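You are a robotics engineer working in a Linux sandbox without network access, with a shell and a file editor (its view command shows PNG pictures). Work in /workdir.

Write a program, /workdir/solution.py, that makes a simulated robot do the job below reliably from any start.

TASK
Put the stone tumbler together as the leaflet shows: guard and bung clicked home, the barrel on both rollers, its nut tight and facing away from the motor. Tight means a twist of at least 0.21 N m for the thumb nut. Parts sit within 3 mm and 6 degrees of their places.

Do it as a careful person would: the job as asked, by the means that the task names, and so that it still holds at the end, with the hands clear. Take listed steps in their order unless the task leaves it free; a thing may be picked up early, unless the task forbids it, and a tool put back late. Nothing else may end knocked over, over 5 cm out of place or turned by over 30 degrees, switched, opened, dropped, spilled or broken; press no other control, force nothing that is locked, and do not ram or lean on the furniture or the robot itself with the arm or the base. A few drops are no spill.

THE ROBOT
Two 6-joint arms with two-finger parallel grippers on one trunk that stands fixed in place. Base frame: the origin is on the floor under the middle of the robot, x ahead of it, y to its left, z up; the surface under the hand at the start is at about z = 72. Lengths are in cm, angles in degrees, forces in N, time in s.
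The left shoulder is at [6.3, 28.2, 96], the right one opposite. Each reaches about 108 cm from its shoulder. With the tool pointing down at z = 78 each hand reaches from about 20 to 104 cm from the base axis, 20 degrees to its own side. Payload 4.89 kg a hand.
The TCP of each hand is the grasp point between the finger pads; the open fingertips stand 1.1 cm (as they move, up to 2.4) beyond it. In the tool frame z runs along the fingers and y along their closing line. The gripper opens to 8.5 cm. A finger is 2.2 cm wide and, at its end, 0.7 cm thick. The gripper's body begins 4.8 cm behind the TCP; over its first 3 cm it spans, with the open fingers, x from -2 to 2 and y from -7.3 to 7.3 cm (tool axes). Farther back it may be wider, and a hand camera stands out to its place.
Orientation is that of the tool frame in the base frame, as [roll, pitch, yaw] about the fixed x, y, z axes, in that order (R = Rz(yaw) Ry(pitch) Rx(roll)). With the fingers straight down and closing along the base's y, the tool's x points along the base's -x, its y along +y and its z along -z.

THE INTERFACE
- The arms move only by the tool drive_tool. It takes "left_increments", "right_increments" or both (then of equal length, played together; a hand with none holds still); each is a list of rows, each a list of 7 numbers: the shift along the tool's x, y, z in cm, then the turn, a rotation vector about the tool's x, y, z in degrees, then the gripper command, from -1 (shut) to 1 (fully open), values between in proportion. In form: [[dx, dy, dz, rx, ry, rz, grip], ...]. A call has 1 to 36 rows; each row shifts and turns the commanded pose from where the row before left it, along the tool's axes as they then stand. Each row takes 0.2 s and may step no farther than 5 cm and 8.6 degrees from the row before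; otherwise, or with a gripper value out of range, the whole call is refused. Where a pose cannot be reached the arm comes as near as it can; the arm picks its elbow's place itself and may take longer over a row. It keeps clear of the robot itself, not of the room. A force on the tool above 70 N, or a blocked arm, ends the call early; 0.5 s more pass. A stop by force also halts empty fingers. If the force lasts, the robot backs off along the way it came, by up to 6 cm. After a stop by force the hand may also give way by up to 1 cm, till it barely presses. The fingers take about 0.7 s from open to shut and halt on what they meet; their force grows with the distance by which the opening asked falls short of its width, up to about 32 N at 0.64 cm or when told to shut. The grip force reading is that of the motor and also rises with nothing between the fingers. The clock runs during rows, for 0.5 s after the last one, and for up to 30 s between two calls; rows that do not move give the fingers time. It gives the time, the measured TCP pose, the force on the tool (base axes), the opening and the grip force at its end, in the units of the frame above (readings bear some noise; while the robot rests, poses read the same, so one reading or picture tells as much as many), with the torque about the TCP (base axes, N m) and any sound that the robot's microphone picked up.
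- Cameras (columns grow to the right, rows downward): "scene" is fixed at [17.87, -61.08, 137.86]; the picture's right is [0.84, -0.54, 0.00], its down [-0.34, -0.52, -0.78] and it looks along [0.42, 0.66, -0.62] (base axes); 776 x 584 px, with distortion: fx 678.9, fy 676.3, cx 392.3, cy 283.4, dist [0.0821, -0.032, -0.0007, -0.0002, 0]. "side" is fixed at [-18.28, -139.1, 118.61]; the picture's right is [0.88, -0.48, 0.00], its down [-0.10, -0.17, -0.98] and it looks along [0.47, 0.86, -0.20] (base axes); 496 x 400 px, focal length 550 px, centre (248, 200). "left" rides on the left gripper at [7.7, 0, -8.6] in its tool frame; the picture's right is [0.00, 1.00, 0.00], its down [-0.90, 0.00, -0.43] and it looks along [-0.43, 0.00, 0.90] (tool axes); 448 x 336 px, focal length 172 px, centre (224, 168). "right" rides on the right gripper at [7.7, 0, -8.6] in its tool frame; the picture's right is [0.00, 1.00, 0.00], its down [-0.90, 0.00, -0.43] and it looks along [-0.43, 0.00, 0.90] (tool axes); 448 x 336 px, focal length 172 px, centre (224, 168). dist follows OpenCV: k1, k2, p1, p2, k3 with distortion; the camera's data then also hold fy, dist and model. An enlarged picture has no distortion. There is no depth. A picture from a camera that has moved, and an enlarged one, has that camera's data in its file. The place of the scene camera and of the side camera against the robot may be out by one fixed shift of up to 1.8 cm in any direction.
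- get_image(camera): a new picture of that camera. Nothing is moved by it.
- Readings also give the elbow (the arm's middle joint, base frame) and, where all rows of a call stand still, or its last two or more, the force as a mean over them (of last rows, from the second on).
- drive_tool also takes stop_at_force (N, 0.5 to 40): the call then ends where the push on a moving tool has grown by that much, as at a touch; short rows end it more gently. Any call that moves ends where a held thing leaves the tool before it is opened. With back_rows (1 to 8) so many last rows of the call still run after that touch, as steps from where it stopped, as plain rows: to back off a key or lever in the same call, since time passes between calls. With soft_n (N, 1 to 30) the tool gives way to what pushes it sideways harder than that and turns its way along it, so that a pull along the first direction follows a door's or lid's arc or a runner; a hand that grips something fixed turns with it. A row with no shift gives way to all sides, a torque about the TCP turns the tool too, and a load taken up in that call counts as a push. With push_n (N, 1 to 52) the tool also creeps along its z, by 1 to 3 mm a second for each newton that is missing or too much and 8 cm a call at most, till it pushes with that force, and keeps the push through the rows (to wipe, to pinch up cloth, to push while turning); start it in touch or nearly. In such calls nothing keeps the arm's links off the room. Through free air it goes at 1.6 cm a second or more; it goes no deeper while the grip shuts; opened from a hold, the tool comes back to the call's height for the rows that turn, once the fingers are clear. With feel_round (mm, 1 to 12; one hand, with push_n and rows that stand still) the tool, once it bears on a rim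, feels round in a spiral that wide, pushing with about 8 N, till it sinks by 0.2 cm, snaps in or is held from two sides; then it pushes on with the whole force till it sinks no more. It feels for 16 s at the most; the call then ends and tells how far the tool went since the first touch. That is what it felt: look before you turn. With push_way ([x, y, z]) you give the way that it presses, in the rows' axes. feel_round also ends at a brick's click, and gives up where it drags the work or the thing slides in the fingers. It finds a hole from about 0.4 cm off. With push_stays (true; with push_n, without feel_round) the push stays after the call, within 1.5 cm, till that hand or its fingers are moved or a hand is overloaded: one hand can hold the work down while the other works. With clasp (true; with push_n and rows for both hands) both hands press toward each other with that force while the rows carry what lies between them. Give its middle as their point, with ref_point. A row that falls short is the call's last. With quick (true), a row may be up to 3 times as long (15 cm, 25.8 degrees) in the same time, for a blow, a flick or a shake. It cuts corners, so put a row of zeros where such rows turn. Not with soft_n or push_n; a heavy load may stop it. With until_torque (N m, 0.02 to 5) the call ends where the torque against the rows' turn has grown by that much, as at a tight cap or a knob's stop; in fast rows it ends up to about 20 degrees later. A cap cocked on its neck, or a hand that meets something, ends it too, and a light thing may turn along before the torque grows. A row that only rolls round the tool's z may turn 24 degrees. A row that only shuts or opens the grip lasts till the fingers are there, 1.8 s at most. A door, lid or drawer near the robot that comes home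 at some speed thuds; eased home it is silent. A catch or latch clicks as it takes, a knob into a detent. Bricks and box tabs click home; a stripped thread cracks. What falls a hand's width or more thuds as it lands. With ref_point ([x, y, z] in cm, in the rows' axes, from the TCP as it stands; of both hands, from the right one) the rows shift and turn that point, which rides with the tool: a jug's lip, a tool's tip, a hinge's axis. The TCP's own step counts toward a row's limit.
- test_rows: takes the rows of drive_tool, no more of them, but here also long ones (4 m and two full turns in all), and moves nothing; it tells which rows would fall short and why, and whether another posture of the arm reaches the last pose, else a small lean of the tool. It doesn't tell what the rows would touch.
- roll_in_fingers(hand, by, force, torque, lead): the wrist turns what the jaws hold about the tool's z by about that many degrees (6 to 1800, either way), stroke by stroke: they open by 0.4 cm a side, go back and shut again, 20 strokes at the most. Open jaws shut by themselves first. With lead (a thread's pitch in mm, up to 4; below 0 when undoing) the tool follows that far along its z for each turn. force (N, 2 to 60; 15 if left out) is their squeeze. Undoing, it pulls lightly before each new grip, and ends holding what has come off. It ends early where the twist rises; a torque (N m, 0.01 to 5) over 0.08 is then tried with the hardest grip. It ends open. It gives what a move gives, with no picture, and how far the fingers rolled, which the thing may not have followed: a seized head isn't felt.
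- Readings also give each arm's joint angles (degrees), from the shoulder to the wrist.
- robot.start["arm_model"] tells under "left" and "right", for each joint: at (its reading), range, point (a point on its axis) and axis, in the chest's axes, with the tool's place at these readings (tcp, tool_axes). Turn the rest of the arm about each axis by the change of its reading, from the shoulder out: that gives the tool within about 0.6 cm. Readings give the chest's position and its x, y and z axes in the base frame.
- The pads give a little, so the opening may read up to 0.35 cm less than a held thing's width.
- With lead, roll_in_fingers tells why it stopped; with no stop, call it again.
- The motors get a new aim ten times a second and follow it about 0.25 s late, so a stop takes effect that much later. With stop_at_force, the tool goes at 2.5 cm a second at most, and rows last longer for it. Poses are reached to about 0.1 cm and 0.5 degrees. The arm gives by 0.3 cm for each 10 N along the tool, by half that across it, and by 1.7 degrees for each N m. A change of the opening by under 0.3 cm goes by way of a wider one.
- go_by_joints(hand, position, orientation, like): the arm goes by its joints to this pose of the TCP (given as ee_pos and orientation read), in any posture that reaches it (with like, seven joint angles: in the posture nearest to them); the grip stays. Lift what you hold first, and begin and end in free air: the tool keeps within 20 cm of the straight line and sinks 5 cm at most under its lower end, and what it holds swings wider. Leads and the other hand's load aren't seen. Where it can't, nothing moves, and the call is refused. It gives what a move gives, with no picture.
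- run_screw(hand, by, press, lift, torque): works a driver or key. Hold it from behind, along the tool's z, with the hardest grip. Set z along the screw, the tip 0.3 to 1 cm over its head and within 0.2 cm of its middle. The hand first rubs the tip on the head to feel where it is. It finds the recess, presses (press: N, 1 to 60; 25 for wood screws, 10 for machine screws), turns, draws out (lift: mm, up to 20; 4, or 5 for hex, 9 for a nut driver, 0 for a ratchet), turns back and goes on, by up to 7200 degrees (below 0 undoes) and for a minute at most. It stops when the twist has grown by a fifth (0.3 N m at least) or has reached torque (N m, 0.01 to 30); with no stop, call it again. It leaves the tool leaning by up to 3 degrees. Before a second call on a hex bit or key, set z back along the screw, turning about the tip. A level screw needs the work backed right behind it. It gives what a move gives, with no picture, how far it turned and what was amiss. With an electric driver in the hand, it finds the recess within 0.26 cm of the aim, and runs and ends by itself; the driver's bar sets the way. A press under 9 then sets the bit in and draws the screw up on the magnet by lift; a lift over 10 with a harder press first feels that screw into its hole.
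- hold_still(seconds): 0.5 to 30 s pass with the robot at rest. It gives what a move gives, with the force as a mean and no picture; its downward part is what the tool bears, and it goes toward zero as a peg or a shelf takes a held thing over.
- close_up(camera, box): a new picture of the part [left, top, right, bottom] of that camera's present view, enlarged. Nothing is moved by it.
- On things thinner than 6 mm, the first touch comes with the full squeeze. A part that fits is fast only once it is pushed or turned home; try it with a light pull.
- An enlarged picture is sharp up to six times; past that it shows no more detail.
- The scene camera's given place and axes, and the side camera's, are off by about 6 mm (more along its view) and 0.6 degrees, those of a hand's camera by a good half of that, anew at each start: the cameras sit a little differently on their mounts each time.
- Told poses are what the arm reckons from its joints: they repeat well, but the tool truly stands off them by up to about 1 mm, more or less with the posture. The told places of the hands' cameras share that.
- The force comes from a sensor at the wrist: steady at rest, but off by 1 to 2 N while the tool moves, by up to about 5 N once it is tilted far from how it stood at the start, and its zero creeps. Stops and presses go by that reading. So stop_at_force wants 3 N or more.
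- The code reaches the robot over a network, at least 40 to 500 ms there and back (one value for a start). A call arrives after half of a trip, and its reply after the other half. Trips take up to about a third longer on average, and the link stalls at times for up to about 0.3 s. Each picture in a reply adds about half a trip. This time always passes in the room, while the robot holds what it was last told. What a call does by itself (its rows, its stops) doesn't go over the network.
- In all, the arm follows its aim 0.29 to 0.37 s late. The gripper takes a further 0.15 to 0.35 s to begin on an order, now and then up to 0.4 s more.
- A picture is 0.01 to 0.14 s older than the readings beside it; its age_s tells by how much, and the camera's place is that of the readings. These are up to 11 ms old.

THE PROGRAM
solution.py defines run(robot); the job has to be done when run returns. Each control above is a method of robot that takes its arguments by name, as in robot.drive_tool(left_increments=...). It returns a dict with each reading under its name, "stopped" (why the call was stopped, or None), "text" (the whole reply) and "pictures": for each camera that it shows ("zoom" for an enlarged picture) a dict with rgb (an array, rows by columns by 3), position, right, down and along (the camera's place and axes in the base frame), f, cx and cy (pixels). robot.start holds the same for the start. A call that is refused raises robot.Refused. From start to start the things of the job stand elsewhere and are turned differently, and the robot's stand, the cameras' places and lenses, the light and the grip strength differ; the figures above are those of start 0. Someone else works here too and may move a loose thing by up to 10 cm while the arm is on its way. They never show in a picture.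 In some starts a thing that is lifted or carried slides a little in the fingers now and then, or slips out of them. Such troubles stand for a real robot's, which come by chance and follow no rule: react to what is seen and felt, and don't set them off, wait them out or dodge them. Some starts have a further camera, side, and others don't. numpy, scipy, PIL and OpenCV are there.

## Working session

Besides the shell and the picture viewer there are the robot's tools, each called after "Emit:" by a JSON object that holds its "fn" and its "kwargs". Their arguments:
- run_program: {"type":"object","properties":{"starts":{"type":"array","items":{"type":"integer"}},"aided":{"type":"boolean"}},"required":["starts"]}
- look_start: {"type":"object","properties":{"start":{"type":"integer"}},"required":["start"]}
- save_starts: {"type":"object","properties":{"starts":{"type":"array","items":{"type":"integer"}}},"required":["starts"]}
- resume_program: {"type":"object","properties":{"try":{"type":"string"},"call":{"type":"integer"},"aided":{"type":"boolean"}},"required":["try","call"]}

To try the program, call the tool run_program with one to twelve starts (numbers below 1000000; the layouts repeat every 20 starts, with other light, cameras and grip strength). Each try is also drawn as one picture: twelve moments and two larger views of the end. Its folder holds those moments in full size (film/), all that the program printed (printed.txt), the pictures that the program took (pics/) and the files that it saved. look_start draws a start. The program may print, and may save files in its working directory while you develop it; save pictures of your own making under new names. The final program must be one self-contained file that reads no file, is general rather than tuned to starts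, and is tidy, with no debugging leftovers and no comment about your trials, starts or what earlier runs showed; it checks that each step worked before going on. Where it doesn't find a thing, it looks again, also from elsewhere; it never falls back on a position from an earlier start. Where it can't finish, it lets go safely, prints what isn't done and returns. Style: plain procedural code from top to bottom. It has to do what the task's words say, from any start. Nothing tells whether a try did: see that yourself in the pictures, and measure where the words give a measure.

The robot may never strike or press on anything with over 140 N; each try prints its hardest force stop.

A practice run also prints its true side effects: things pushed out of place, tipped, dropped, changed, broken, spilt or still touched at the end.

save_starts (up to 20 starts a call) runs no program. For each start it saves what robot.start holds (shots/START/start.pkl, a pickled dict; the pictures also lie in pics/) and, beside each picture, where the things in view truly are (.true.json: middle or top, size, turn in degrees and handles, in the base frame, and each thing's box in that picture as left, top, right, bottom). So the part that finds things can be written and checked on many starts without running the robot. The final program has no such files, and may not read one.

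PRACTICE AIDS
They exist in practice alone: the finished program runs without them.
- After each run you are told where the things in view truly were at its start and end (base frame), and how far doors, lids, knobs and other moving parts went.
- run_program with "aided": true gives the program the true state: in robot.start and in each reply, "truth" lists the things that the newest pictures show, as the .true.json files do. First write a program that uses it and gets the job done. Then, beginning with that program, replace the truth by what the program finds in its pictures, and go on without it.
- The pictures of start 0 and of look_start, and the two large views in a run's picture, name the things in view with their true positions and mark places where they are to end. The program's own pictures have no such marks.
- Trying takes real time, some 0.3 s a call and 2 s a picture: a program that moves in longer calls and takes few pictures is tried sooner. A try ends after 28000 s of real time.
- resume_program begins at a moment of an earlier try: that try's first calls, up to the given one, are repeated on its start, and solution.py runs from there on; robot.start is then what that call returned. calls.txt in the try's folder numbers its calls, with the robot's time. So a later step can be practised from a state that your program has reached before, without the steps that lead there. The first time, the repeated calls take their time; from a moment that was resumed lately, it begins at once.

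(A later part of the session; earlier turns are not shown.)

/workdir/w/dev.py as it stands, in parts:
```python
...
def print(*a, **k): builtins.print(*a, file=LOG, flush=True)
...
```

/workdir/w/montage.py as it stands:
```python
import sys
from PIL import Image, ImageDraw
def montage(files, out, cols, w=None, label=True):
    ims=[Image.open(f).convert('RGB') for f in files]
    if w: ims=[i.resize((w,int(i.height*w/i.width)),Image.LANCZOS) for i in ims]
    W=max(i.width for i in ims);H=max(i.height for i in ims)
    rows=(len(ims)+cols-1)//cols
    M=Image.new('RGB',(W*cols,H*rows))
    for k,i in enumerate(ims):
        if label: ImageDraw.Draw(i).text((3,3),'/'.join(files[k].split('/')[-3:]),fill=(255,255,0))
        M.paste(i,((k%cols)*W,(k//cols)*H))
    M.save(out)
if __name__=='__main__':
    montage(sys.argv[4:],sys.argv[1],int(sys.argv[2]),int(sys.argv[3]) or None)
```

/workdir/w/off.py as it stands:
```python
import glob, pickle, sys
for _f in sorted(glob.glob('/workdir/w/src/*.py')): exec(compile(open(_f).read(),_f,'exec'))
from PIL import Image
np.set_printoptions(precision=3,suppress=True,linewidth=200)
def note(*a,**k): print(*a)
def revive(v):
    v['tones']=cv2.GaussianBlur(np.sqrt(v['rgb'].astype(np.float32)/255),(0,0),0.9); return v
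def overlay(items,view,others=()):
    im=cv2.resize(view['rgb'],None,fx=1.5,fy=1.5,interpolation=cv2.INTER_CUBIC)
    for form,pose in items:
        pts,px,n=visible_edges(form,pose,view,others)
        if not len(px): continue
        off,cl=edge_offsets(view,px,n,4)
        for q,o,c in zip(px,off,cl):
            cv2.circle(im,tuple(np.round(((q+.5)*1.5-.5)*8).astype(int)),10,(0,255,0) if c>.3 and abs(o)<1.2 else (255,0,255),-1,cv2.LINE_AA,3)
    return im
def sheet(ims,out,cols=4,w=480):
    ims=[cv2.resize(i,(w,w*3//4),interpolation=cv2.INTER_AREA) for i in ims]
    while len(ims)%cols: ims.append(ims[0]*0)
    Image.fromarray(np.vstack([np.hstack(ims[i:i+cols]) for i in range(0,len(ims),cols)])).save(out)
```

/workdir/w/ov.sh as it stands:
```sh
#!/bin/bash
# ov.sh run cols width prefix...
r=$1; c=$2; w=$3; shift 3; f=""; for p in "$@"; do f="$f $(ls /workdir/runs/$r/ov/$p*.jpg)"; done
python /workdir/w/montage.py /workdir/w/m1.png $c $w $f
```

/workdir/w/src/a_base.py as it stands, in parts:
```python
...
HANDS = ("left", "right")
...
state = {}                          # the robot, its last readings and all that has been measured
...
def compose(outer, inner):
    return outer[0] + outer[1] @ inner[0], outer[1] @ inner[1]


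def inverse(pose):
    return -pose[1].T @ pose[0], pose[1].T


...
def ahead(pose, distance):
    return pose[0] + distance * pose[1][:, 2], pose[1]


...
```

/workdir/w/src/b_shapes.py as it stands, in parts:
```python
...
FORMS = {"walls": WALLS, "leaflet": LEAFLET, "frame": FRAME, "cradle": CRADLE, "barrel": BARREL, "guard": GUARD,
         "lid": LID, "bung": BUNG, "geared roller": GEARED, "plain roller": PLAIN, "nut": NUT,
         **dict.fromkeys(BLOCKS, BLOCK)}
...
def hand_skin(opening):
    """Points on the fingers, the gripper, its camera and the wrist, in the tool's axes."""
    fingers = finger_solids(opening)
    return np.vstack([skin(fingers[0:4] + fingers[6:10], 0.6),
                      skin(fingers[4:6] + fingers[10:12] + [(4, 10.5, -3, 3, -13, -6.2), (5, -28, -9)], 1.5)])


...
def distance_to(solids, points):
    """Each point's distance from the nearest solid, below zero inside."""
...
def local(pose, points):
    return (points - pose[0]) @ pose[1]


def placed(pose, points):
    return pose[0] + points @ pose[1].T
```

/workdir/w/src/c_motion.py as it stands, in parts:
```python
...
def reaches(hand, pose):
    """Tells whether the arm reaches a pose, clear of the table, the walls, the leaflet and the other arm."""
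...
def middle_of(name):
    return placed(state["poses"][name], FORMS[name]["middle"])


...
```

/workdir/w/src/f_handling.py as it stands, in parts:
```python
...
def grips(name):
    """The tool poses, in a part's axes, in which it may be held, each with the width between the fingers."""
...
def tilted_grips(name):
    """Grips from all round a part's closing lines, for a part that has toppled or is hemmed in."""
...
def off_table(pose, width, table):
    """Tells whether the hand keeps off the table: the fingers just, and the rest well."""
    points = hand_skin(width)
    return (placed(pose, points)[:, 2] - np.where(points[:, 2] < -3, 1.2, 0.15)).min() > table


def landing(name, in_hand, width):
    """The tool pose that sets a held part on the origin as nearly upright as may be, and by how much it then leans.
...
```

Emit:
{"fn": "run_program", "kwargs": {"starts": [70,71,72,73], "aided": true}}

```text
start 70: the program ran to its end; ended at 1073 s after 447 calls; force stops 0; side effects: none; picture: runs/031_start70/film.png
truly, at the start (base frame, cm): bearing block middle [66.6, -2.2, 73.4], turned -173.0 degrees; bearing block middle [30.2, -15.4, 73.4], turned -74.0 degrees; bearing block middle [68.3, 6.5, 73.4], turned 132.0 degrees; bearing block middle [49.8, -31.0, 73.4], turned 7.0 degrees; geared roller middle [52.4, 26.4, 74.5], turned -93.0 degrees; plain roller middle [53.1, 19.9, 74.5], turned -93.0 degrees; tumbler barrel middle [70.0, -44.0, 77.0], turned 90.0 degrees; barrel lid middle [39.0, -36.2, 73.2], turned 79.0 degrees; gear guard middle [40.8, 6.6, 75.3], turned -141.0 degrees; rubber bung middle [39.1, -6.3, 73.7], turned 165.0 degrees; thumb nut middle [56.8, -30.5, 72.8], turned 143.0 degrees; roller cradle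 middle [53.3, 23.2, 73.2], turned -93.0 degrees; tumbler frame middle [56.5, 1.3, 76.7], turned -90.0 degrees; leaflet middle [82.3, -9.0, 85.3], turned -88.0 degrees
truly, at the end (base frame, cm): bearing block middle [58.8, 7.0, 76.5], turned 76.0 degrees; bearing block middle [30.2, -15.4, 73.4], turned -74.0 degrees; bearing block middle [68.3, 6.5, 73.4], turned 132.0 degrees; bearing block middle [49.8, -31.0, 73.4], turned 7.0 degrees; geared roller middle [52.4, 26.4, 74.5], turned -93.0 degrees; plain roller middle [53.1, 19.9, 74.5], turned -93.0 degrees; tumbler barrel middle [70.0, -44.0, 77.0], turned 90.0 degrees; barrel lid middle [39.0, -36.2, 73.2], turned 79.0 degrees; gear guard middle [40.8, 6.6, 75.3], turned -141.0 degrees; rubber bung middle [39.1, -6.3, 73.7], turned 165.0 degrees; thumb nut middle [56.8, -30.5, 72.8], turned 143.0 degrees; marble sample middle [39.0, -65.0, 72.8], turned -86.0 degrees; marble sample middle [46.5, -65.0, 72.8], turned -95.0 degrees; roller cradle middle [53.3, 23.2, 73.2], turned -93.0 degrees; sample mailer left inner wall middle [29.5, -73.3, 72.1], turned to 0.0 degrees (shut 90.0, open 0.0); marble sample middle [54.0, -65.0, 72.8], turned -87.0 degrees
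truly, parts that move: sample mailer left inner wall turns from 90 (shut) to 0 (open) degrees: 0 at the start, 0 to 0 on the way, 0 at the end
NOT DONE 447 calls 879 s

start 71: the program ran to its end; ended at 488 s after 267 calls; force stops 0; side effects: tb drive is still touched; picture: runs/031_start71/film.png
truly, at the start (base frame, cm): bearing block middle [73.1, 0.7, 73.4], turned 167.0 degrees; bearing block middle [72.7, 10.3, 73.4], turned 43.0 degrees; bearing block middle [46.1, 11.8, 73.4], turned 152.0 degrees; bearing block middle [42.1, -17.8, 73.4], turned -134.0 degrees; geared roller middle [57.8, 30.3, 74.5], turned -97.0 degrees; plain roller middle [58.1, 23.8, 74.5], turned -97.0 degrees; tumbler barrel middle [43.4, -0.9, 77.0], turned -34.0 degrees; barrel lid middle [61.7, -32.0, 73.2], turned 9.0 degrees; gear guard middle [75.4, 33.6, 75.3], turned 82.0 degrees; rubber bung middle [85.4, -30.7, 73.7], turned 47.0 degrees; thumb nut middle [52.8, -18.4, 72.8], turned 179.0 degrees; roller cradle middle [58.5, 27.1, 73.2], turned -97.0 degrees; tumbler frame middle [61.5, 1.3, 76.7], turned -90.0 degrees; leaflet middle [86.8, 0.3, 85.3], turned -90.0 degrees
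truly, at the end (base frame, cm): bearing block middle [74.2, 8.2, 72.8], turned -48.0 degrees; bearing block middle [36.1, 16.0, 73.4], turned 90.0 degrees; bearing block middle [46.1, 11.8, 73.4], turned 152.0 degrees; bearing block middle [42.1, -17.8, 73.4], turned -134.0 degrees; geared roller middle [33.1, 35.0, 104.4], turned -90.0 degrees; plain roller middle [44.2, -34.0, 73.1], turned -90.0 degrees; tumbler barrel middle [43.4, -0.9, 77.0], turned -34.0 degrees; barrel lid middle [61.7, -32.0, 73.2], turned 9.0 degrees; gear guard middle [33.6, -24.1, 75.3], turned 0.0 degrees; rubber bung middle [85.4, -30.7, 73.7], turned 47.0 degrees; thumb nut middle [52.8, -18.4, 72.8], turned 179.0 degrees; marble sample middle [44.0, -65.0, 72.8], turned -86.0 degrees; marble sample middle [51.5, -65.0, 72.8], turned -95.0 degrees; sample mailer left inner wall middle [34.5, -73.3, 72.1], turned to 0.0 degrees (shut 90.0, open 0.0); roller cradle middle [58.5, 27.1, 73.2], turned -97.0 degrees; sample mailer left wall top middle [34.5, -76.5, 72.1], turned to 0.0 degrees (shut 90.0, open 0.0)
truly, parts that move: sample mailer left inner wall turns from 90 (shut) to 0 (open) degrees: 0 at the start, 0 to 0 on the way, 0 at the end; sample mailer left wall top turns from 90 (shut) to 0 (open) degrees: 0 at the start, 0 to 0 on the way, 0 at the end
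NOT DONE 267 calls 312 s

start 72: the program ran to its end; ended at 3046 s after 1708 calls; force stops 0; side effects: none; picture: runs/031_start72/film.png
truly, at the start (base frame, cm): bearing block middle [68.4, 11.7, 73.4], turned 114.0 degrees; bearing block middle [68.8, 20.7, 73.4], turned -125.0 degrees; bearing block middle [27.8, 13.8, 73.4], turned 40.0 degrees; bearing block middle [71.6, -20.4, 73.4], turned 116.0 degrees; geared roller middle [46.8, 35.2, 74.5], turned -72.0 degrees; plain roller middle [49.8, 29.4, 74.5], turned -72.0 degrees; tumbler barrel middle [47.9, -31.7, 77.0], turned -33.0 degrees; barrel lid middle [35.4, -9.9, 73.2], turned 102.0 degrees; gear guard middle [41.2, 3.5, 75.3], turned -109.0 degrees; rubber bung middle [50.7, -17.9, 73.7], turned -128.0 degrees; thumb nut middle [75.8, -26.1, 72.8], turned -159.0 degrees; tumbler frame middle [56.5, 6.3, 76.7], turned -90.0 degrees; leaflet middle [82.9, 4.0, 85.3], turned -90.0 degrees; roller cradle middle [48.8, 32.5, 73.2], turned -72.0 degrees
truly, at the end (base frame, cm): bearing block middle [53.3, -5.5, 77.0], turned 90.0 degrees; bearing block middle [59.7, -5.5, 77.0], turned -90.0 degrees; bearing block middle [53.3, 9.5, 77.0], turned -90.0 degrees; bearing block middle [59.7, 9.5, 77.0], turned 90.0 degrees; geared roller middle [48.6, 32.6, 74.5], turned 106.0 degrees; plain roller middle [49.7, 29.6, 74.5], turned -72.0 degrees; tumbler barrel middle [47.9, -31.7, 77.0], turned -33.0 degrees; barrel lid middle [35.4, -9.9, 73.2], turned 102.0 degrees; gear guard middle [37.6, 6.0, 75.3], turned 0.0 degrees; rubber bung middle [50.7, -17.9, 73.7], turned -128.0 degrees; thumb nut middle [75.8, -26.1, 72.8], turned -159.0 degrees; marble sample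 middle [39.0, -60.0, 72.8], turned -86.0 degrees; roller cradle middle [48.8, 32.6, 73.2], turned -72.0 degrees; marble sample middle [46.5, -60.0, 72.8], turned -95.0 degrees; sample mailer left inner wall middle [29.5, -68.3, 72.1], turned to 0.0 degrees (shut 90.0, open 0.0); marble sample middle [54.0, -60.0, 72.8], turned -87.0 degrees
truly, parts that move: sample mailer left inner wall turns from 90 (shut) to 0 (open) degrees: 0 at the start, 0 to 0 on the way, 0 at the end
NOT DONE 1708 calls 2133 s

start 73: the program ran to its end; ended at 3108 s after 1778 calls; force stops 0; side effects: none; picture: runs/031_start73/film.png
truly, at the start (base frame, cm): bearing block middle [44.2, 12.3, 73.4], turned -152.0 degrees; bearing block middle [53.5, 8.6, 73.4], turned -48.0 degrees; bearing block middle [46.3, 2.1, 73.4], turned 42.0 degrees; bearing block middle [66.8, -14.0, 73.4], turned -23.0 degrees; geared roller middle [72.6, 39.4, 74.5], turned -104.0 degrees; plain roller middle [72.1, 32.9, 74.5], turned -104.0 degrees; tumbler barrel middle [71.7, -24.6, 77.0], turned -124.0 degrees; barrel lid middle [43.1, -20.8, 73.2], turned 40.0 degrees; gear guard middle [54.2, 15.1, 75.3], turned 163.0 degrees; rubber bung middle [56.7, -14.9, 73.7], turned 125.0 degrees; thumb nut middle [42.7, -7.5, 72.8], turned 16.0 degrees; tumbler frame middle [66.5, 6.3, 76.7], turned -90.0 degrees; roller cradle middle [72.9, 36.1, 73.2], turned -104.0 degrees; leaflet middle [91.5, 4.5, 85.3], turned -90.0 degrees
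truly, at the end (base frame, cm): bearing block middle [69.7, -5.5, 77.0], turned -90.0 degrees; bearing block middle [63.3, -5.5, 76.9], turned -90.0 degrees; bearing block middle [63.3, 9.5, 76.9], turned -90.0 degrees; bearing block middle [69.7, 9.5, 77.0], turned 90.0 degrees; geared roller middle [63.3, 3.0, 77.6], turned -180.0 degrees; plain roller middle [71.4, 23.5, 73.1], turned -74.0 degrees; tumbler barrel middle [71.7, -24.6, 77.0], turned -124.0 degrees; barrel lid middle [43.1, -20.8, 73.2], turned 40.0 degrees; gear guard middle [46.5, 16.0, 75.3], turned 180.0 degrees; rubber bung middle [56.7, -14.9, 73.7], turned 125.0 degrees; thumb nut middle [42.7, -7.5, 72.8], turned 16.0 degrees; marble sample middle [49.0, -60.0, 72.8], turned -86.0 degrees; sample mailer left inner wall middle [39.5, -68.3, 72.1], turned to 0.0 degrees (shut 90.0, open 0.0); sample mailer left wall top middle [39.5, -71.5, 72.1], turned to 0.0 degrees (shut 90.0, open 0.0); marble sample middle [56.5, -60.0, 72.8], turned -95.0 degrees; sample mailer left outer wall middle [39.5, -74.7, 72.1], turned to -0.0 degrees (shut 90.0, open 0.0)
truly, parts that move: sample mailer left inner wall turns from 90 (shut) to 0 (open) degrees: 0 at the start, 0 to 0 on the way, 0 at the end; sample mailer left wall top turns from 90 (shut) to 0 (open) degrees: 0 at the start, 0 to 0 on the way, 0 at the end; sample mailer left outer wall turns from 90 (shut) to 0 (open) degrees: -0 at the start, -0 to -0 on the way, -0 at the end
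NOT DONE 1778 calls 2200 s
```

```bash
cd /workdir; for s in 70 71; do echo "=== $s"; awk '/survey done/,0' runs/031_start$s/log.txt | grep -vE "^\[[0-9]+\]   second" | cut -c1-190 | head -60; done
```

```text
=== 70
== survey done at call 106, clock 195.2 real 125
[112] match block 1 [66.55 -2.28 72.08] 97.23 0.28 0.92
[114] match block 1 [66.53 -2.26 72.08] 97.13 0.34 0.93
[124] gripped block 1 2.39 2.40 20.90 0.00
[126]   drive_tool: None ['heard: thud']
[126]      TRUTH block 1 in hand off [ 3.24 -0.89  8.36] at [58.8, 7.0, 76.5] yaw 76.0 tilt 105 (believed 0)
[127]      TRUTH block 1  off [-1.33  3.12 -8.35] at [58.8, 7.0, 76.5] yaw 76.0 tilt 105 (believed 0)
DROP block 1 at [60.16  3.89 87.04]
While fitting the block 1: dropped.
[134] frame located [ 0.03 -0.    0.  ] [ 0.    0.   -0.07] 0.98
[144] anyhow block 1 [58.09  7.27 79.79] 140.48 [0.21 0.34 0.27 0.38 0.28 0.2  0.17 0.27 0.22 0.2  0.35 0.36 0.22 0.22 0.29 0.45 0.45 0.35 0.25 0.36 0.36 0.47 0.49 0.38]
[152] anyhow block 1 [ 59.51 -10.67  76.1 ] 101.42 [0.22 0.24 0.35 0.33 0.39 0.22 0.26 0.43 0.31 0.44 0.38 0.2  0.31 0.62 0.45 0.67 0.61 0.34 0.33 0.42 0.37 0.55 0.37 0.19]
[161] anyhow block 1 [58.44  6.36 77.91] 114.29 [0.25 0.34 0.22 0.38 0.42 0.33 0.27 0.39 0.31 0.42 0.49 0.27 0.22 0.4  0.31 0.44 0.5  0.19 0.19 0.41 0.25 0.25 0.48 0.14]
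[168] anyhow block 1 [59.49  4.24 76.23] 99.84 [0.28 0.42 0.38 0.41 0.33 0.22 0.27 0.42 0.45 0.46 0.52 0.24 0.4  0.58 0.49 0.52 0.42 0.25 0.39 0.51 0.42 0.54 0.44 0.13]
[175] anyhow block 1 [61.82  4.71 76.43] 180.00 [0.18 0.15 0.17 0.23 0.23 0.19 0.1  0.18 0.12 0.19 0.23 0.19 0.22 0.36 0.31 0.29 0.28 0.16 0.27 0.33 0.36 0.33 0.25 0.19]
[182] anyhow block 1 [60.77  6.5  78.85] 134.48 [0.21 0.12 0.23 0.25 0.38 0.16 0.15 0.17 0.15 0.17 0.27 0.17 0.1  0.26 0.13 0.4  0.37 0.41 0.22 0.19 0.09 0.43 0.43 0.23]
[189] anyhow block 1 [61.95  2.89 77.22] 119.46 [0.1  0.12 0.07 0.13 0.11 0.15 0.05 0.26 0.15 0.2  0.19 0.25 0.13 0.38 0.16 0.39 0.45 0.3  0.16 0.19 0.14 0.2  0.12 0.25]
[196] anyhow block 1 [51.8  10.34 76.89] 169.44 [0.28 0.3  0.28 0.31 0.4  0.26 0.21 0.26 0.28 0.29 0.4  0.32 0.39 0.42 0.34 0.35 0.45 0.39 0.27 0.33 0.41 0.57 0.46 0.35]
[223] anyhow block 1 [57.96  7.4  79.97] 143.00 [0.2  0.31 0.26 0.38 0.31 0.18 0.22 0.24 0.2  0.21 0.37 0.35 0.27 0.23 0.31 0.45 0.43 0.36 0.26 0.37 0.36 0.43 0.5  0.39]
[230] anyhow block 1 [59.47  4.65 75.88] 90.00 [0.3  0.36 0.21 0.42 0.37 0.16 0.29 0.4  0.43 0.41 0.5  0.26 0.3  0.45 0.23 0.25 0.47 0.16 0.15 0.41 0.27 0.32 0.32 0.13]
[238] anyhow block 1 [ 53.21 -10.32  75.59] 77.34 [0.35 0.39 0.37 0.38 0.29 0.36 0.29 0.36 0.33 0.46 0.32 0.28 0.44 0.57 0.47 0.56 0.42 0.31 0.25 0.42 0.44 0.45 0.45 0.38]
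[246] anyhow block 1 [53.13  4.4  76.44] 180.00 [0.38 0.39 0.42 0.44 0.28 0.26 0.21 0.42 0.38 0.35 0.43 0.22 0.34 0.56 0.46 0.55 0.41 0.46 0.3  0.44 0.5  0.5  0.48 0.33]
[254] anyhow block 1 [ 59.55 -10.29  76.34] 90.00 [0.33 0.37 0.36 0.36 0.23 0.14 0.3  0.36 0.3  0.36 0.43 0.19 0.44 0.5  0.45 0.52 0.45 0.3  0.39 0.53 0.42 0.48 0.39 0.21]
While fitting the block 1: the block 1 is not to be seen.
[260] frame located [-0.03  0.01  0.  ] [0.   0.   0.01] 0.99
[287] anyhow block 1 [58.01  7.46 80.03] 140.51 [0.21 0.32 0.27 0.36 0.28 0.18 0.23 0.26 0.23 0.2  0.37 0.36 0.23 0.23 0.33 0.42 0.45 0.35 0.27 0.36 0.35 0.43 0.51 0.34]
[295] anyhow block 1 [ 53.29 -10.26  75.49] 103.34 [0.31 0.37 0.35 0.4  0.23 0.17 0.29 0.33 0.34 0.48 0.48 0.33 0.33 0.6  0.42 0.46 0.42 0.4  0.34 0.55 0.4  0.55 0.46 0.26]
[304] anyhow block 1 [59.58  4.66 75.88] 90.00 [0.3  0.28 0.17 0.39 0.4  0.15 0.3  0.34 0.4  0.36 0.29 0.22 0.26 0.44 0.17 0.43 0.26 0.13 0.27 0.25 0.18 0.36 0.31 0.15]
[313] anyhow block 1 [ 59.55 -10.29  76.34] 90.00 [0.32 0.36 0.37 0.34 0.28 0.16 0.31 0.37 0.35 0.5  0.32 0.32 0.4  0.51 0.45 0.53 0.34 0.15 0.38 0.5  0.43 0.42 0.38 0.24]
[321] anyhow block 1 [53.13  4.4  76.43] 180.00 [0.22 0.4  0.46 0.44 0.28 0.39 0.27 0.42 0.33 0.49 0.56 0.28 0.13 0.4  0.49 0.49 0.41 0.42 0.14 0.28 0.54 0.54 0.36 0.38]
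While fitting the block 1: the block 1 is not to be seen.
[327] frame located [ 0.  0. -0.] [ 0.  0. -0.] 0.97
[354] anyhow block 1 [57.97  7.45 80.03] 139.09 [0.19 0.32 0.28 0.36 0.35 0.17 0.22 0.26 0.19 0.18 0.34 0.36 0.25 0.23 0.35 0.45 0.45 0.38 0.25 0.38 0.36 0.45 0.52 0.26]
[361] anyhow block 1 [58.39  6.63 78.32] 125.80 [0.35 0.34 0.16 0.33 0.42 0.16 0.28 0.38 0.38 0.4  0.3  0.24 0.34 0.46 0.21 0.27 0.49 0.18 0.38 0.43 0.29 0.33 0.49 0.15]
[369] anyhow block 1 [ 53.07 -10.28  76.34] 90.00 [0.33 0.36 0.37 0.36 0.29 0.37 0.25 0.38 0.32 0.46 0.29 0.34 0.35 0.52 0.51 0.52 0.43 0.44 0.37 0.43 0.4  0.5  0.44 0.44]
[376] anyhow block 1 [ 59.76 -10.27  75.5 ] 104.59 [0.32 0.32 0.38 0.37 0.27 0.33 0.33 0.35 0.34 0.36 0.38 0.33 0.43 0.47 0.47 0.56 0.42 0.3  0.3  0.43 0.44 0.55 0.36 0.22]
[384] anyhow block 1 [53.11  4.72 75.91] 78.52 [0.3  0.39 0.42 0.43 0.27 0.4  0.23 0.4  0.42 0.55 0.47 0.25 0.22 0.49 0.44 0.54 0.47 0.49 0.28 0.33 0.46 0.52 0.41 0.28]
While fitting the block 1: the block 1 is not to be seen.
[388] frame located [ 0.01  0.01 -0.  ] [ 0.    0.   -0.01] 0.98
[415] anyhow block 1 [57.96  7.48 80.12] 139.59 [0.22 0.33 0.27 0.36 0.35 0.19 0.24 0.26 0.19 0.18 0.33 0.37 0.26 0.39 0.34 0.43 0.42 0.35 0.25 0.38 0.35 0.49 0.51 0.4 ]
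[423] anyhow block 1 [ 53.17 -10.25  76.34] 90.00 [0.33 0.39 0.37 0.41 0.27 0.37 0.29 0.33 0.47 0.47 0.33 0.34 0.34 0.48 0.47 0.51 0.45 0.42 0.38 0.5  0.42 0.53 0.4  0.37]
[431] anyhow block 1 [58.35  6.66 78.42] 128.97 [0.31 0.38 0.21 0.42 0.41 0.14 0.28 0.39 0.42 0.41 0.5  0.26 0.32 0.47 0.3  0.28 0.47 0.34 0.16 0.39 0.28 0.43 0.5  0.21]
[438] anyhow block 1 [53.08  4.52 76.  ] 78.90 [0.25 0.44 0.4  0.45 0.27 0.25 0.28 0.33 0.37 0.44 0.39 0.27 0.22 0.5  0.42 0.6  0.35 0.44 0.22 0.38 0.51 0.51 0.34 0.4 ]
[446] anyhow block 1 [ 59.77 -10.43  75.51] 85.75 [0.35 0.36 0.37 0.43 0.28 0.14 0.33 0.35 0.43 0.55 0.5  0.19 0.43 0.55 0.46 0.55 0.46 0.14 0.39 0.49 0.43 0.52 0.41 0.16]
While fitting the block 1: the block 1 is not to be seen.
GAVE UP block 1
Stopped: the block 1 could not be fitted. Not fitted: block 1, block 2, block 3, block 4, geared roller, plain roller, guard, barrel, bung, lid, nut.
=== 71
== survey done at call 102, clock 188.1 real 118
[108] match block 1 [73.03  0.81 72.03] 77.39 0.40 0.93
[110] match block 1 [73.05  0.8  72.03] 77.53 0.38 0.96
[120] gripped block 1 2.40 2.40 26.90 0.00
[122]      TRUTH block 1 in hand off [ 4.26  7.68 11.54] at [72.5, 10.5, 73.4] yaw 38.0 tilt 0 (believed 0)
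[123]      TRUTH block 1  off [  5.32   7.06 -11.5 ] at [72.5, 10.5, 73.4] yaw 38.0 tilt 0 (believed 0)
DROP block 1 at [67.2   3.42 87.12]
While fitting the block 1: dropped.
[130] frame located [ 0.01 -0.02 -0.  ] [0.   0.   0.03] 0.94
[140] anyhow block 1 [74.12  8.26 72.83] 90.00 [0.4  0.33 0.42 0.85 0.9  0.79 0.43 0.35 0.35 0.34 0.34 0.51]
[142]      TRUTH block 1  off [ 0.08 -0.06 -0.03] at [74.2, 8.2, 72.8] yaw -48.0 tilt 90 (believed 90)
[145] match block 3 [72.43 10.6  72.03] 128.09 0.27 0.89
[147] match block 3 [72.46 10.62 72.03] 128.04 0.34 0.83
[157] gripped block 3 1.60 1.60 26.70 0.00
[161] set down block 3 [0.02 0.07 0.02] 0.10 0
[174] anyhow block 3 [36.05 16.08 73.34] 0.00 [0.94 0.95 0.95 0.34 0.45 0.36 0.56 0.69 0.69 0.78 0.82 0.82]
[179] match plain roller [57.99 23.97 74.49] 173.09 0.51 0.71
[181] match plain roller [58.03 23.96 74.49] 173.10 0.55 0.72
[191] gripped plain roller 2.20 2.20 26.20 0.00
[195] set down plain roller [ 0.17  0.04 -0.03] 0.20 0
[209] anyhow plain roller [ 44.19 -34.    73.14] 90.00 [0.85 0.84 0.83]
[209] gear [0. 0.]
[215] match guard [75.38 33.65 72.03] 172.75 0.63 0.92
[217] match guard [75.37 33.65 72.02] 172.79 0.65 0.90
[227] gripped guard 1.60 1.60 27.00 0.00
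[232] set down guard [0.06 0.   0.01] 0.30 0
[246] anyhow guard [ 33.6  -24.02  75.29] 0.00 [0.87 0.91 0.91 0.29 0.56 0.56 0.17 0.2  0.41 0.26 0.3  0.31 0.24 0.3  0.33]
[252] match geared roller [58.83 30.3  74.49] 172.97 0.48 0.75
[254] match geared roller [58.84 30.31 74.49] 173.25 0.56 0.72
[264] gripped geared roller 2.20 2.20 26.80 0.00
While fitting the block 1: there is no free place for the geared roller.
While fitting the block 1: there is no free place for the geared roller.
While fitting the block 1: there is no free place for the geared roller.
While fitting the block 1: there is no free place for the geared roller.
GAVE UP block 1
Stopped: the block 1 could not be fitted. Not fitted: block 1, block 2, block 3, block 4, geared roller, plain roller, guard, barrel, bung, lid, nut.
While withdrawing: there is no free place for the geared roller.
While withdrawing: there is no free place for the geared roller.
```

```bash
cd /workdir; for s in 72 73; do echo "=== $s"; awk '/survey done/,0' runs/031_start$s/log.txt | grep -E "DROP|While|==|set down|gripped|by joints|GAVE|TRUTH|drive_tool" | cut -c1-150 | awk '!(/TRUTH/ && n++>25)' | head -48; done; w/ov.sh 031_start70 4 400 144 161
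```

```text
=== 72
== survey done at call 101, clock 188.4 real 119
[119] gripped block 1 2.41 2.40 31.90 0.00
[121]      TRUTH block 1 in hand off [-1.96 -8.88 11.35] at [68.4, 11.7, 73.4] yaw 114.0 tilt 0 (believed 0)
[122]      TRUTH block 1  off [  8.84   2.08 -11.35] at [68.4, 11.7, 73.4] yaw 114.0 tilt 0 (believed 0)
DROP block 1 at [59.55  9.61 87.06]
While fitting the block 1: dropped.
[158]      TRUTH block 1  off [ 0.08 -0.15 -0.06] at [71.5, 10.3, 72.8] yaw 35.0 tilt 90 (believed 93)
[173] gripped block 1 2.41 2.40 31.70 12.36
[176]   drive_tool: stopped in row 27 (left hand): the held thing left the tool; the commanded pose is now the []
[176]      TRUTH block 1 in hand off [ 2.09 -0.3   2.32] at [62.7, -22.3, 72.8] yaw 6.0 tilt 90 (believed 90)
While fitting the block 1: the block 1 slipped out of the fingers.
[177]      TRUTH block 1  off [-1.4  -0.3  -2.79] at [62.7, -22.3, 72.8] yaw 6.0 tilt 90 (believed 90)
[197]      TRUTH block 1  off [ 0.09 -0.01 -0.15] at [62.7, -22.3, 72.8] yaw 6.0 tilt 90 (believed 90)
[214] gripped block 1 2.41 2.40 31.50 0.00
[217]      TRUTH block 1 in hand off [ 0.09 -0.    0.17] at [35.5, -24.7, 84.2] yaw -153.0 tilt 88 (believed 88)
[219] set down block 1 [-0.   -0.16 -0.2 ] 70.20 45
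[220]      TRUTH block 1  off [ 0.35  0.4  -0.09] at [34.3, -25.8, 73.4] yaw -135.0 tilt 0 (believed 20)
[235]      TRUTH block 1  off [ 0.02 -0.09 -0.05] at [34.3, -25.8, 73.4] yaw -135.0 tilt 0 (believed 0)
[252] gripped block 1 2.41 2.40 31.90 0.00
== block 1 done at call 271, clock 546.8 real 370
[288] gripped block 2 2.41 2.40 31.90 0.00
== block 2 done at call 308, clock 612.4 real 413
[325] gripped block 3 2.41 2.40 31.70 0.00
[327]   drive_tool: None ['heard: thud']
[327]      TRUTH block 3 in hand off [ 2.53  1.56 11.49] at [67.7, 17.9, 73.4] yaw -106.0 tilt 0 (believed 0)
[328]      TRUTH block 3  off [  0.95   2.85 -11.48] at [67.7, 17.9, 73.4] yaw -106.0 tilt 0 (believed 0)
DROP block 3 at [66.79 15.02 87.05]
While fitting the block 3: dropped.
[349]      TRUTH block 3  off [ 0.03 -0.07  0.06] at [67.7, 17.9, 73.4] yaw -106.0 tilt 0 (believed 0)
[362] gripped block 3 1.58 1.60 31.30 15.02
[366] set down block 3 [ 0.1  -0.01 -0.16] 14.89 0
[410] gripped block 3 2.41 2.40 31.70 1.17
[423]   drive_tool: stopped in row 5 (left hand): it sank and bears again, or is held from two sides; the comm ['the left tool went since the first to
== block 3 done at call 431, clock 842.4 real 585
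[448] gripped block 4 1.58 1.60 32.20 0.00
== block 4 done at call 467, clock 904.9 real 626
[484] gripped geared roller 2.21 2.20 31.50 0.00
[486]   drive_tool: None ['heard: thud']
[486]      TRUTH geared roller in hand off [ 2.61  7.38 11.14] at [48.6, 32.6, 74.5] yaw 106.0 tilt 90 (believed 90)
[487]      TRUTH geared roller  off [  0.13   7.83 -11.14] at [48.6, 32.6, 74.5] yaw 106.0 tilt 90 (believed 90)
DROP geared roller at [49.51 24.44 87.25]
While fitting the geared roller: dropped.
[534]      TRUTH geared roller  off [ 0.18 -0.1  -0.02] at [48.6, 32.6, 74.5] yaw 106.0 tilt 90 (believed 90)
[549] gripped guard 1.58 1.60 32.20 0.00
[553] set down guard [-0.02  0.06 -0.01] 0.10 0
[583] gripped guard 1.58 1.60 31.70 0.72
[587] set down guard [-0.02  0.06 -0.15] 0.02 0
[617] gripped guard 1.58 1.60 31.90 0.35
=== 73
== survey done at call 104, clock 196.4 real 123
[121] gripped block 1 2.40 2.40 35.50 0.00
[123]      TRUTH block 1 in hand off [ 12.16 -11.41  11.46] at [53.5, 8.6, 73.4] yaw -48.0 tilt 0 (believed 0)
[124]      TRUTH block 1  off [-15.15   6.92 -11.48] at [53.5, 8.6, 73.4] yaw -48.0 tilt 0 (believed 0)
DROP block 1 at [68.71  1.71 87.05]
While fitting the block 1: dropped.
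[205]      TRUTH block 1  off [-0.2  -0.09  0.  ] at [57.4, -26.0, 73.3] yaw 37.0 tilt 180 (believed 179)
[223] gripped block 1 1.60 1.60 36.00 29.91
[228] set down block 1 [ 0.01  0.02 -0.21] 59.60 45
[260] gripped block 1 1.60 1.60 35.50 15.00
[261]      TRUTH block 1 in hand off [0.2  0.11 0.11] at [47.9, -34.0, 76.2] yaw 136.0 tilt 90 (believed 90)
[265] set down block 1 [ 0.03 -0.02 -0.25] 64.80 45
[266]      TRUTH block 1  off [-0.01  0.05 -0.03] at [48.0, -34.0, 73.4] yaw 135.0 tilt 0 (believed 10)
[279]      TRUTH block 1  off [-0.26 -0.23  0.21] at [48.0, -34.0, 73.4] yaw 135.0 tilt 0 (believed 1)
[295] gripped block 1 2.40 2.40 35.50 1.16
[296]      TRUTH block 1 in hand off [ 0.15 -0.01 -0.15] at [48.0, -33.9, 76.3] yaw 135.0 tilt 0 (believed 1)
== block 1 done at call 315, clock 628.9 real 453
[332] gripped block 2 2.40 2.40 36.10 0.00
== block 2 done at call 351, clock 692.1 real 495
[368] gripped block 3 2.40 2.40 36.10 0.00
[370]   drive_tool: None ['heard: thud']
[370]      TRUTH block 3 in hand off [-0.4   2.21 11.41] at [53.5, 8.6, 73.4] yaw -48.0 tilt 0 (believed 0)
[371]      TRUTH block 3  off [  0.78   2.13 -11.41] at [53.5, 8.6, 73.4] yaw -48.0 tilt 0 (believed 0)
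DROP block 3 at [52.71  6.42 87.09]
While fitting the block 3: dropped.
[440]      TRUTH block 3  off [-0.05 -0.03 -0.02] at [34.5, 0.2, 73.4] yaw -79.0 tilt 0 (believed 0)
[455] gripped block 3 2.40 2.40 35.40 0.00
== block 3 done at call 474, clock 932.9 real 679
[491] gripped block 4 1.60 1.60 35.60 0.00
== block 4 done at call 510, clock 994.1 real 721
[527] gripped geared roller 2.21 2.20 36.10 0.00
[529]      TRUTH geared roller in hand off [6.23 2.88 3.34] at [66.0, 18.6, 82.6] yaw -146.0 tilt 90 (believed 90)
[530]      TRUTH geared roller  off [ 0.87  6.82 -3.32] at [66.0, 18.6, 82.6] yaw -146.0 tilt 90 (believed 90)
DROP geared roller at [65.54 10.73 87.56]
While fitting the geared roller: dropped.
[551]      TRUTH geared roller  off [-0.   -0.1  -0.04] at [66.0, 18.6, 82.6] yaw -146.0 tilt 90 (believed 90)
[566] gripped geared roller 2.18 2.20 35.40 0.11
== geared roller done at call 584, clock 1115.2 real 796
[601] gripped plain roller 2.21 2.20 35.90 0.00
[603]   drive_tool: None ['heard: thud']
[603]      TRUTH plain roller in hand off [-0.81  1.3  12.14] at [71.4, 23.5, 73.1] yaw -74.0 tilt 90 (believed 90)
[604]      TRUTH plain roller  off [  0.2    1.57 -12.14] at [71.4, 23.5, 73.1] yaw -74.0 tilt 90 (believed 90)
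DROP plain roller at [71.18 22.01 86.87]
While fitting the plain roller: dropped.
[625]      TRUTH plain roller  off [ 0.03 -0.12 -0.14] at [71.4, 23.5, 73.1] yaw -74.0 tilt 90 (believed 90)
[640] gripped guard 1.60 1.60 35.80 0.00
[644] set down guard [ 0.03 -0.03 -0.02] 0.30 0
[674] gripped guard 1.60 1.60 35.90 0.00
```

View /workdir/w/m1.png

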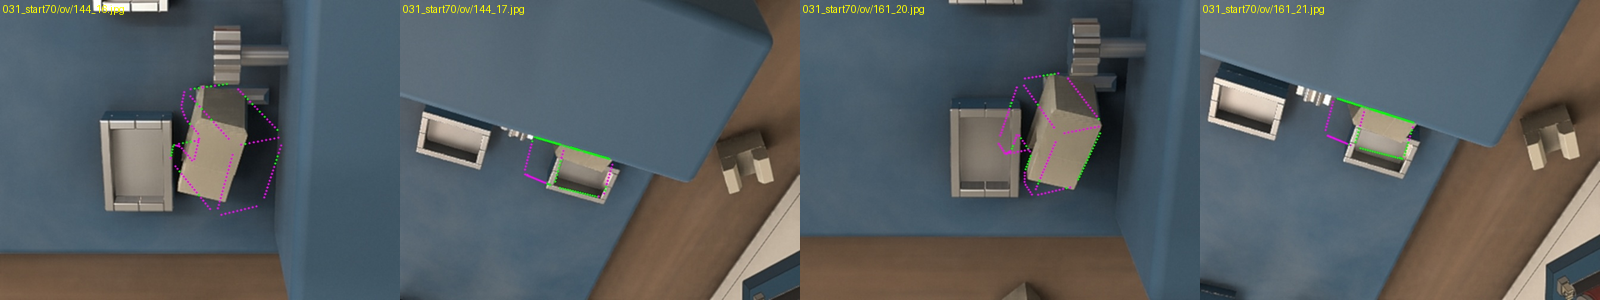

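```bash
cd /workdir; grep -H -A1 "held thing left" runs/0{19,20,21,22,24,25,26}_*/log.txt 2>/dev/null | grep -E "TRUTH|left the" | cut -c6-170 | sed -E 's/\/log.txt//; s/; the commanded.*//' | head -30
cat > w/gripdbg.py <<'P'
exec(open('/workdir/w/off.py').read())
def load(run, tag):
    state.update(pickle.load(open(f'/workdir/runs/{run}/ck_survey.pkl','rb'))[1])
    d=pickle.load(open(sorted(glob.glob(f'/workdir/runs/{run}/ov/{tag}*.pkl'))[0],'rb')); state.update(d['state']); return d
can_go=lambda *a: True
def why(name,cands):
    c=dict(n=len(cands),down=0,table=0,land=0,self=0,reach=0); best=[]
    for grip,width in cands:
        pose=compose(state['poses'][name],grip)
        if not pose[1][2,2]<-.3: continue
        c['down']+=1
        if not off_table(pose,width,min(state['table'].values())-.1): continue
        c['table']+=1
        if landing(name,inverse(grip),width)[1] is None: continue
        c['land']+=1
        if not (width<1 or distance_to(FORMS[name]['solids'],placed(grip,hand_skin(width+.3))).min()>0): continue
        c['self']+=1
        if not any(reaches(h,pose) and reaches(h,ahead(pose,-12)) for h in HANDS): continue
        c['reach']+=1
        pts=placed(pose,hand_skin(width+1))
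        best.append(min((round(distance_to(FORMS[o]['solids'],local(p,pts)).min(),2),o) for o,p in state['poses'].items() if o!=name))
    print(name,c,sorted(best)[-3:])
if __name__=='__main__':
  for run,tag,name in (('031_start71','209','block 1'),('031_start72','56','geared roller'),('031_start73','65','plain roller')):
    load(run,tag); print(run,middle_of(name),state['poses']['leaflet'][0]); why(name,grips(name)); why(name,tilted_grips(name))
P
python w/gripdbg.py
```

```text
019_start45:[351]   drive_tool: stopped in row 16 (right hand): the held thing left the tool
019_start45-[351]      TRUTH barrel in hand off [-21.09  -6.32  13.6 ] at [88.1, -28.4, 76.5] yaw -102.0 tilt 90 (believed 0)
020_start46:[546]   drive_tool: stopped in row 11 (left hand): the held thing left the tool
020_start46:[553]   drive_tool: stopped in row 3 (left hand): the held thing left the tool
020_start46-[559]      TRUTH block 1  off [-6.63 -0.04  0.37] at [53.0, 14.4, 77.4] yaw -94.0 tilt 71 (believed 0)
020_start46:[595]   drive_tool: stopped in row 1 (left hand): the held thing left the tool
022_start46:[551]   drive_tool: stopped in row 3 (left hand): the held thing left the tool
022_start46-[551]      TRUTH lid  off [ 1.04  0.36 -1.36] at [57.3, 1.4, 80.7] yaw -169.0 tilt 90 (believed 90)
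022_start46:[554]   drive_tool: stopped in row 3 (right hand): the held thing left the tool
022_start46:[562]   drive_tool: stopped in row 5 (left hand): the held thing left the tool
022_start46:[1886]   drive_tool: stopped in row 6 (left hand): the held thing left the tool
024_start46:[467]   drive_tool: stopped in row 9 (right hand): the held thing left the tool
024_start46-[467]      TRUTH lid in hand off [ 0.9  -1.14 12.44] at [48.6, -25.3, 73.2] yaw -137.0 tilt 0 (believed 0)
026_start54:[618]   drive_tool: stopped in row 2 (left hand): the held thing left the tool
026_start56:[418]   drive_tool: stopped in row 17 (right hand): the held thing left the tool
026_start56-[418]      TRUTH bung in hand off [-17.7  -10.98  17.39] at [52.5, -8.6, 73.7] yaw -60.0 tilt 0 (believed 82)
026_start59:[364]   drive_tool: stopped in row 15 (right hand): the held thing left the tool
026_start59-[364]      TRUTH barrel in hand off [-0.25 -0.71 14.33] at [56.1, -14.3, 77.0] yaw -164.0 tilt 0 (believed 0)
031_start71 [74.122  8.26  72.829] [76.476  0.291 72.   ]
block 1 {'n': 4, 'down': 0, 'table': 0, 'land': 0, 'self': 0, 'reach': 0} []
block 1 {'n': 384, 'down': 72, 'table': 28, 'land': 28, 'self': 28, 'reach': 27} [(np.float64(-0.1), 'leaflet'), (np.float64(0.03), 'frame'), (np.float64(0.03), 'frame')]
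031_start72 [48.421 32.703 74.522] [72.909  4.786 72.   ]
geared roller {'n': 2, 'down': 2, 'table': 2, 'land': 2, 'self': 2, 'reach': 1} [(np.float64(-0.62), 'plain roller')]
geared roller {'n': 50, 'down': 50, 'table': 50, 'land': 50, 'self': 50, 'reach': 35} [(np.float64(-0.11), 'cradle'), (np.float64(0.1), 'cradle'), (np.float64(0.11), 'cradle')]
031_start73 [71.372 23.616 73.236] [81.8    4.373 72.   ]
plain roller {'n': 2, 'down': 2, 'table': 2, 'land': 2, 'self': 2, 'reach': 2} [(np.float64(-1.63), 'frame'), (np.float64(-1.63), 'frame')]
plain roller {'n': 50, 'down': 50, 'table': 10, 'land': 10, 'self': 10, 'reach': 10} [(np.float64(-0.38), 'frame'), (np.float64(-0.04), 'frame'), (np.float64(0.03), 'leaflet')]
```

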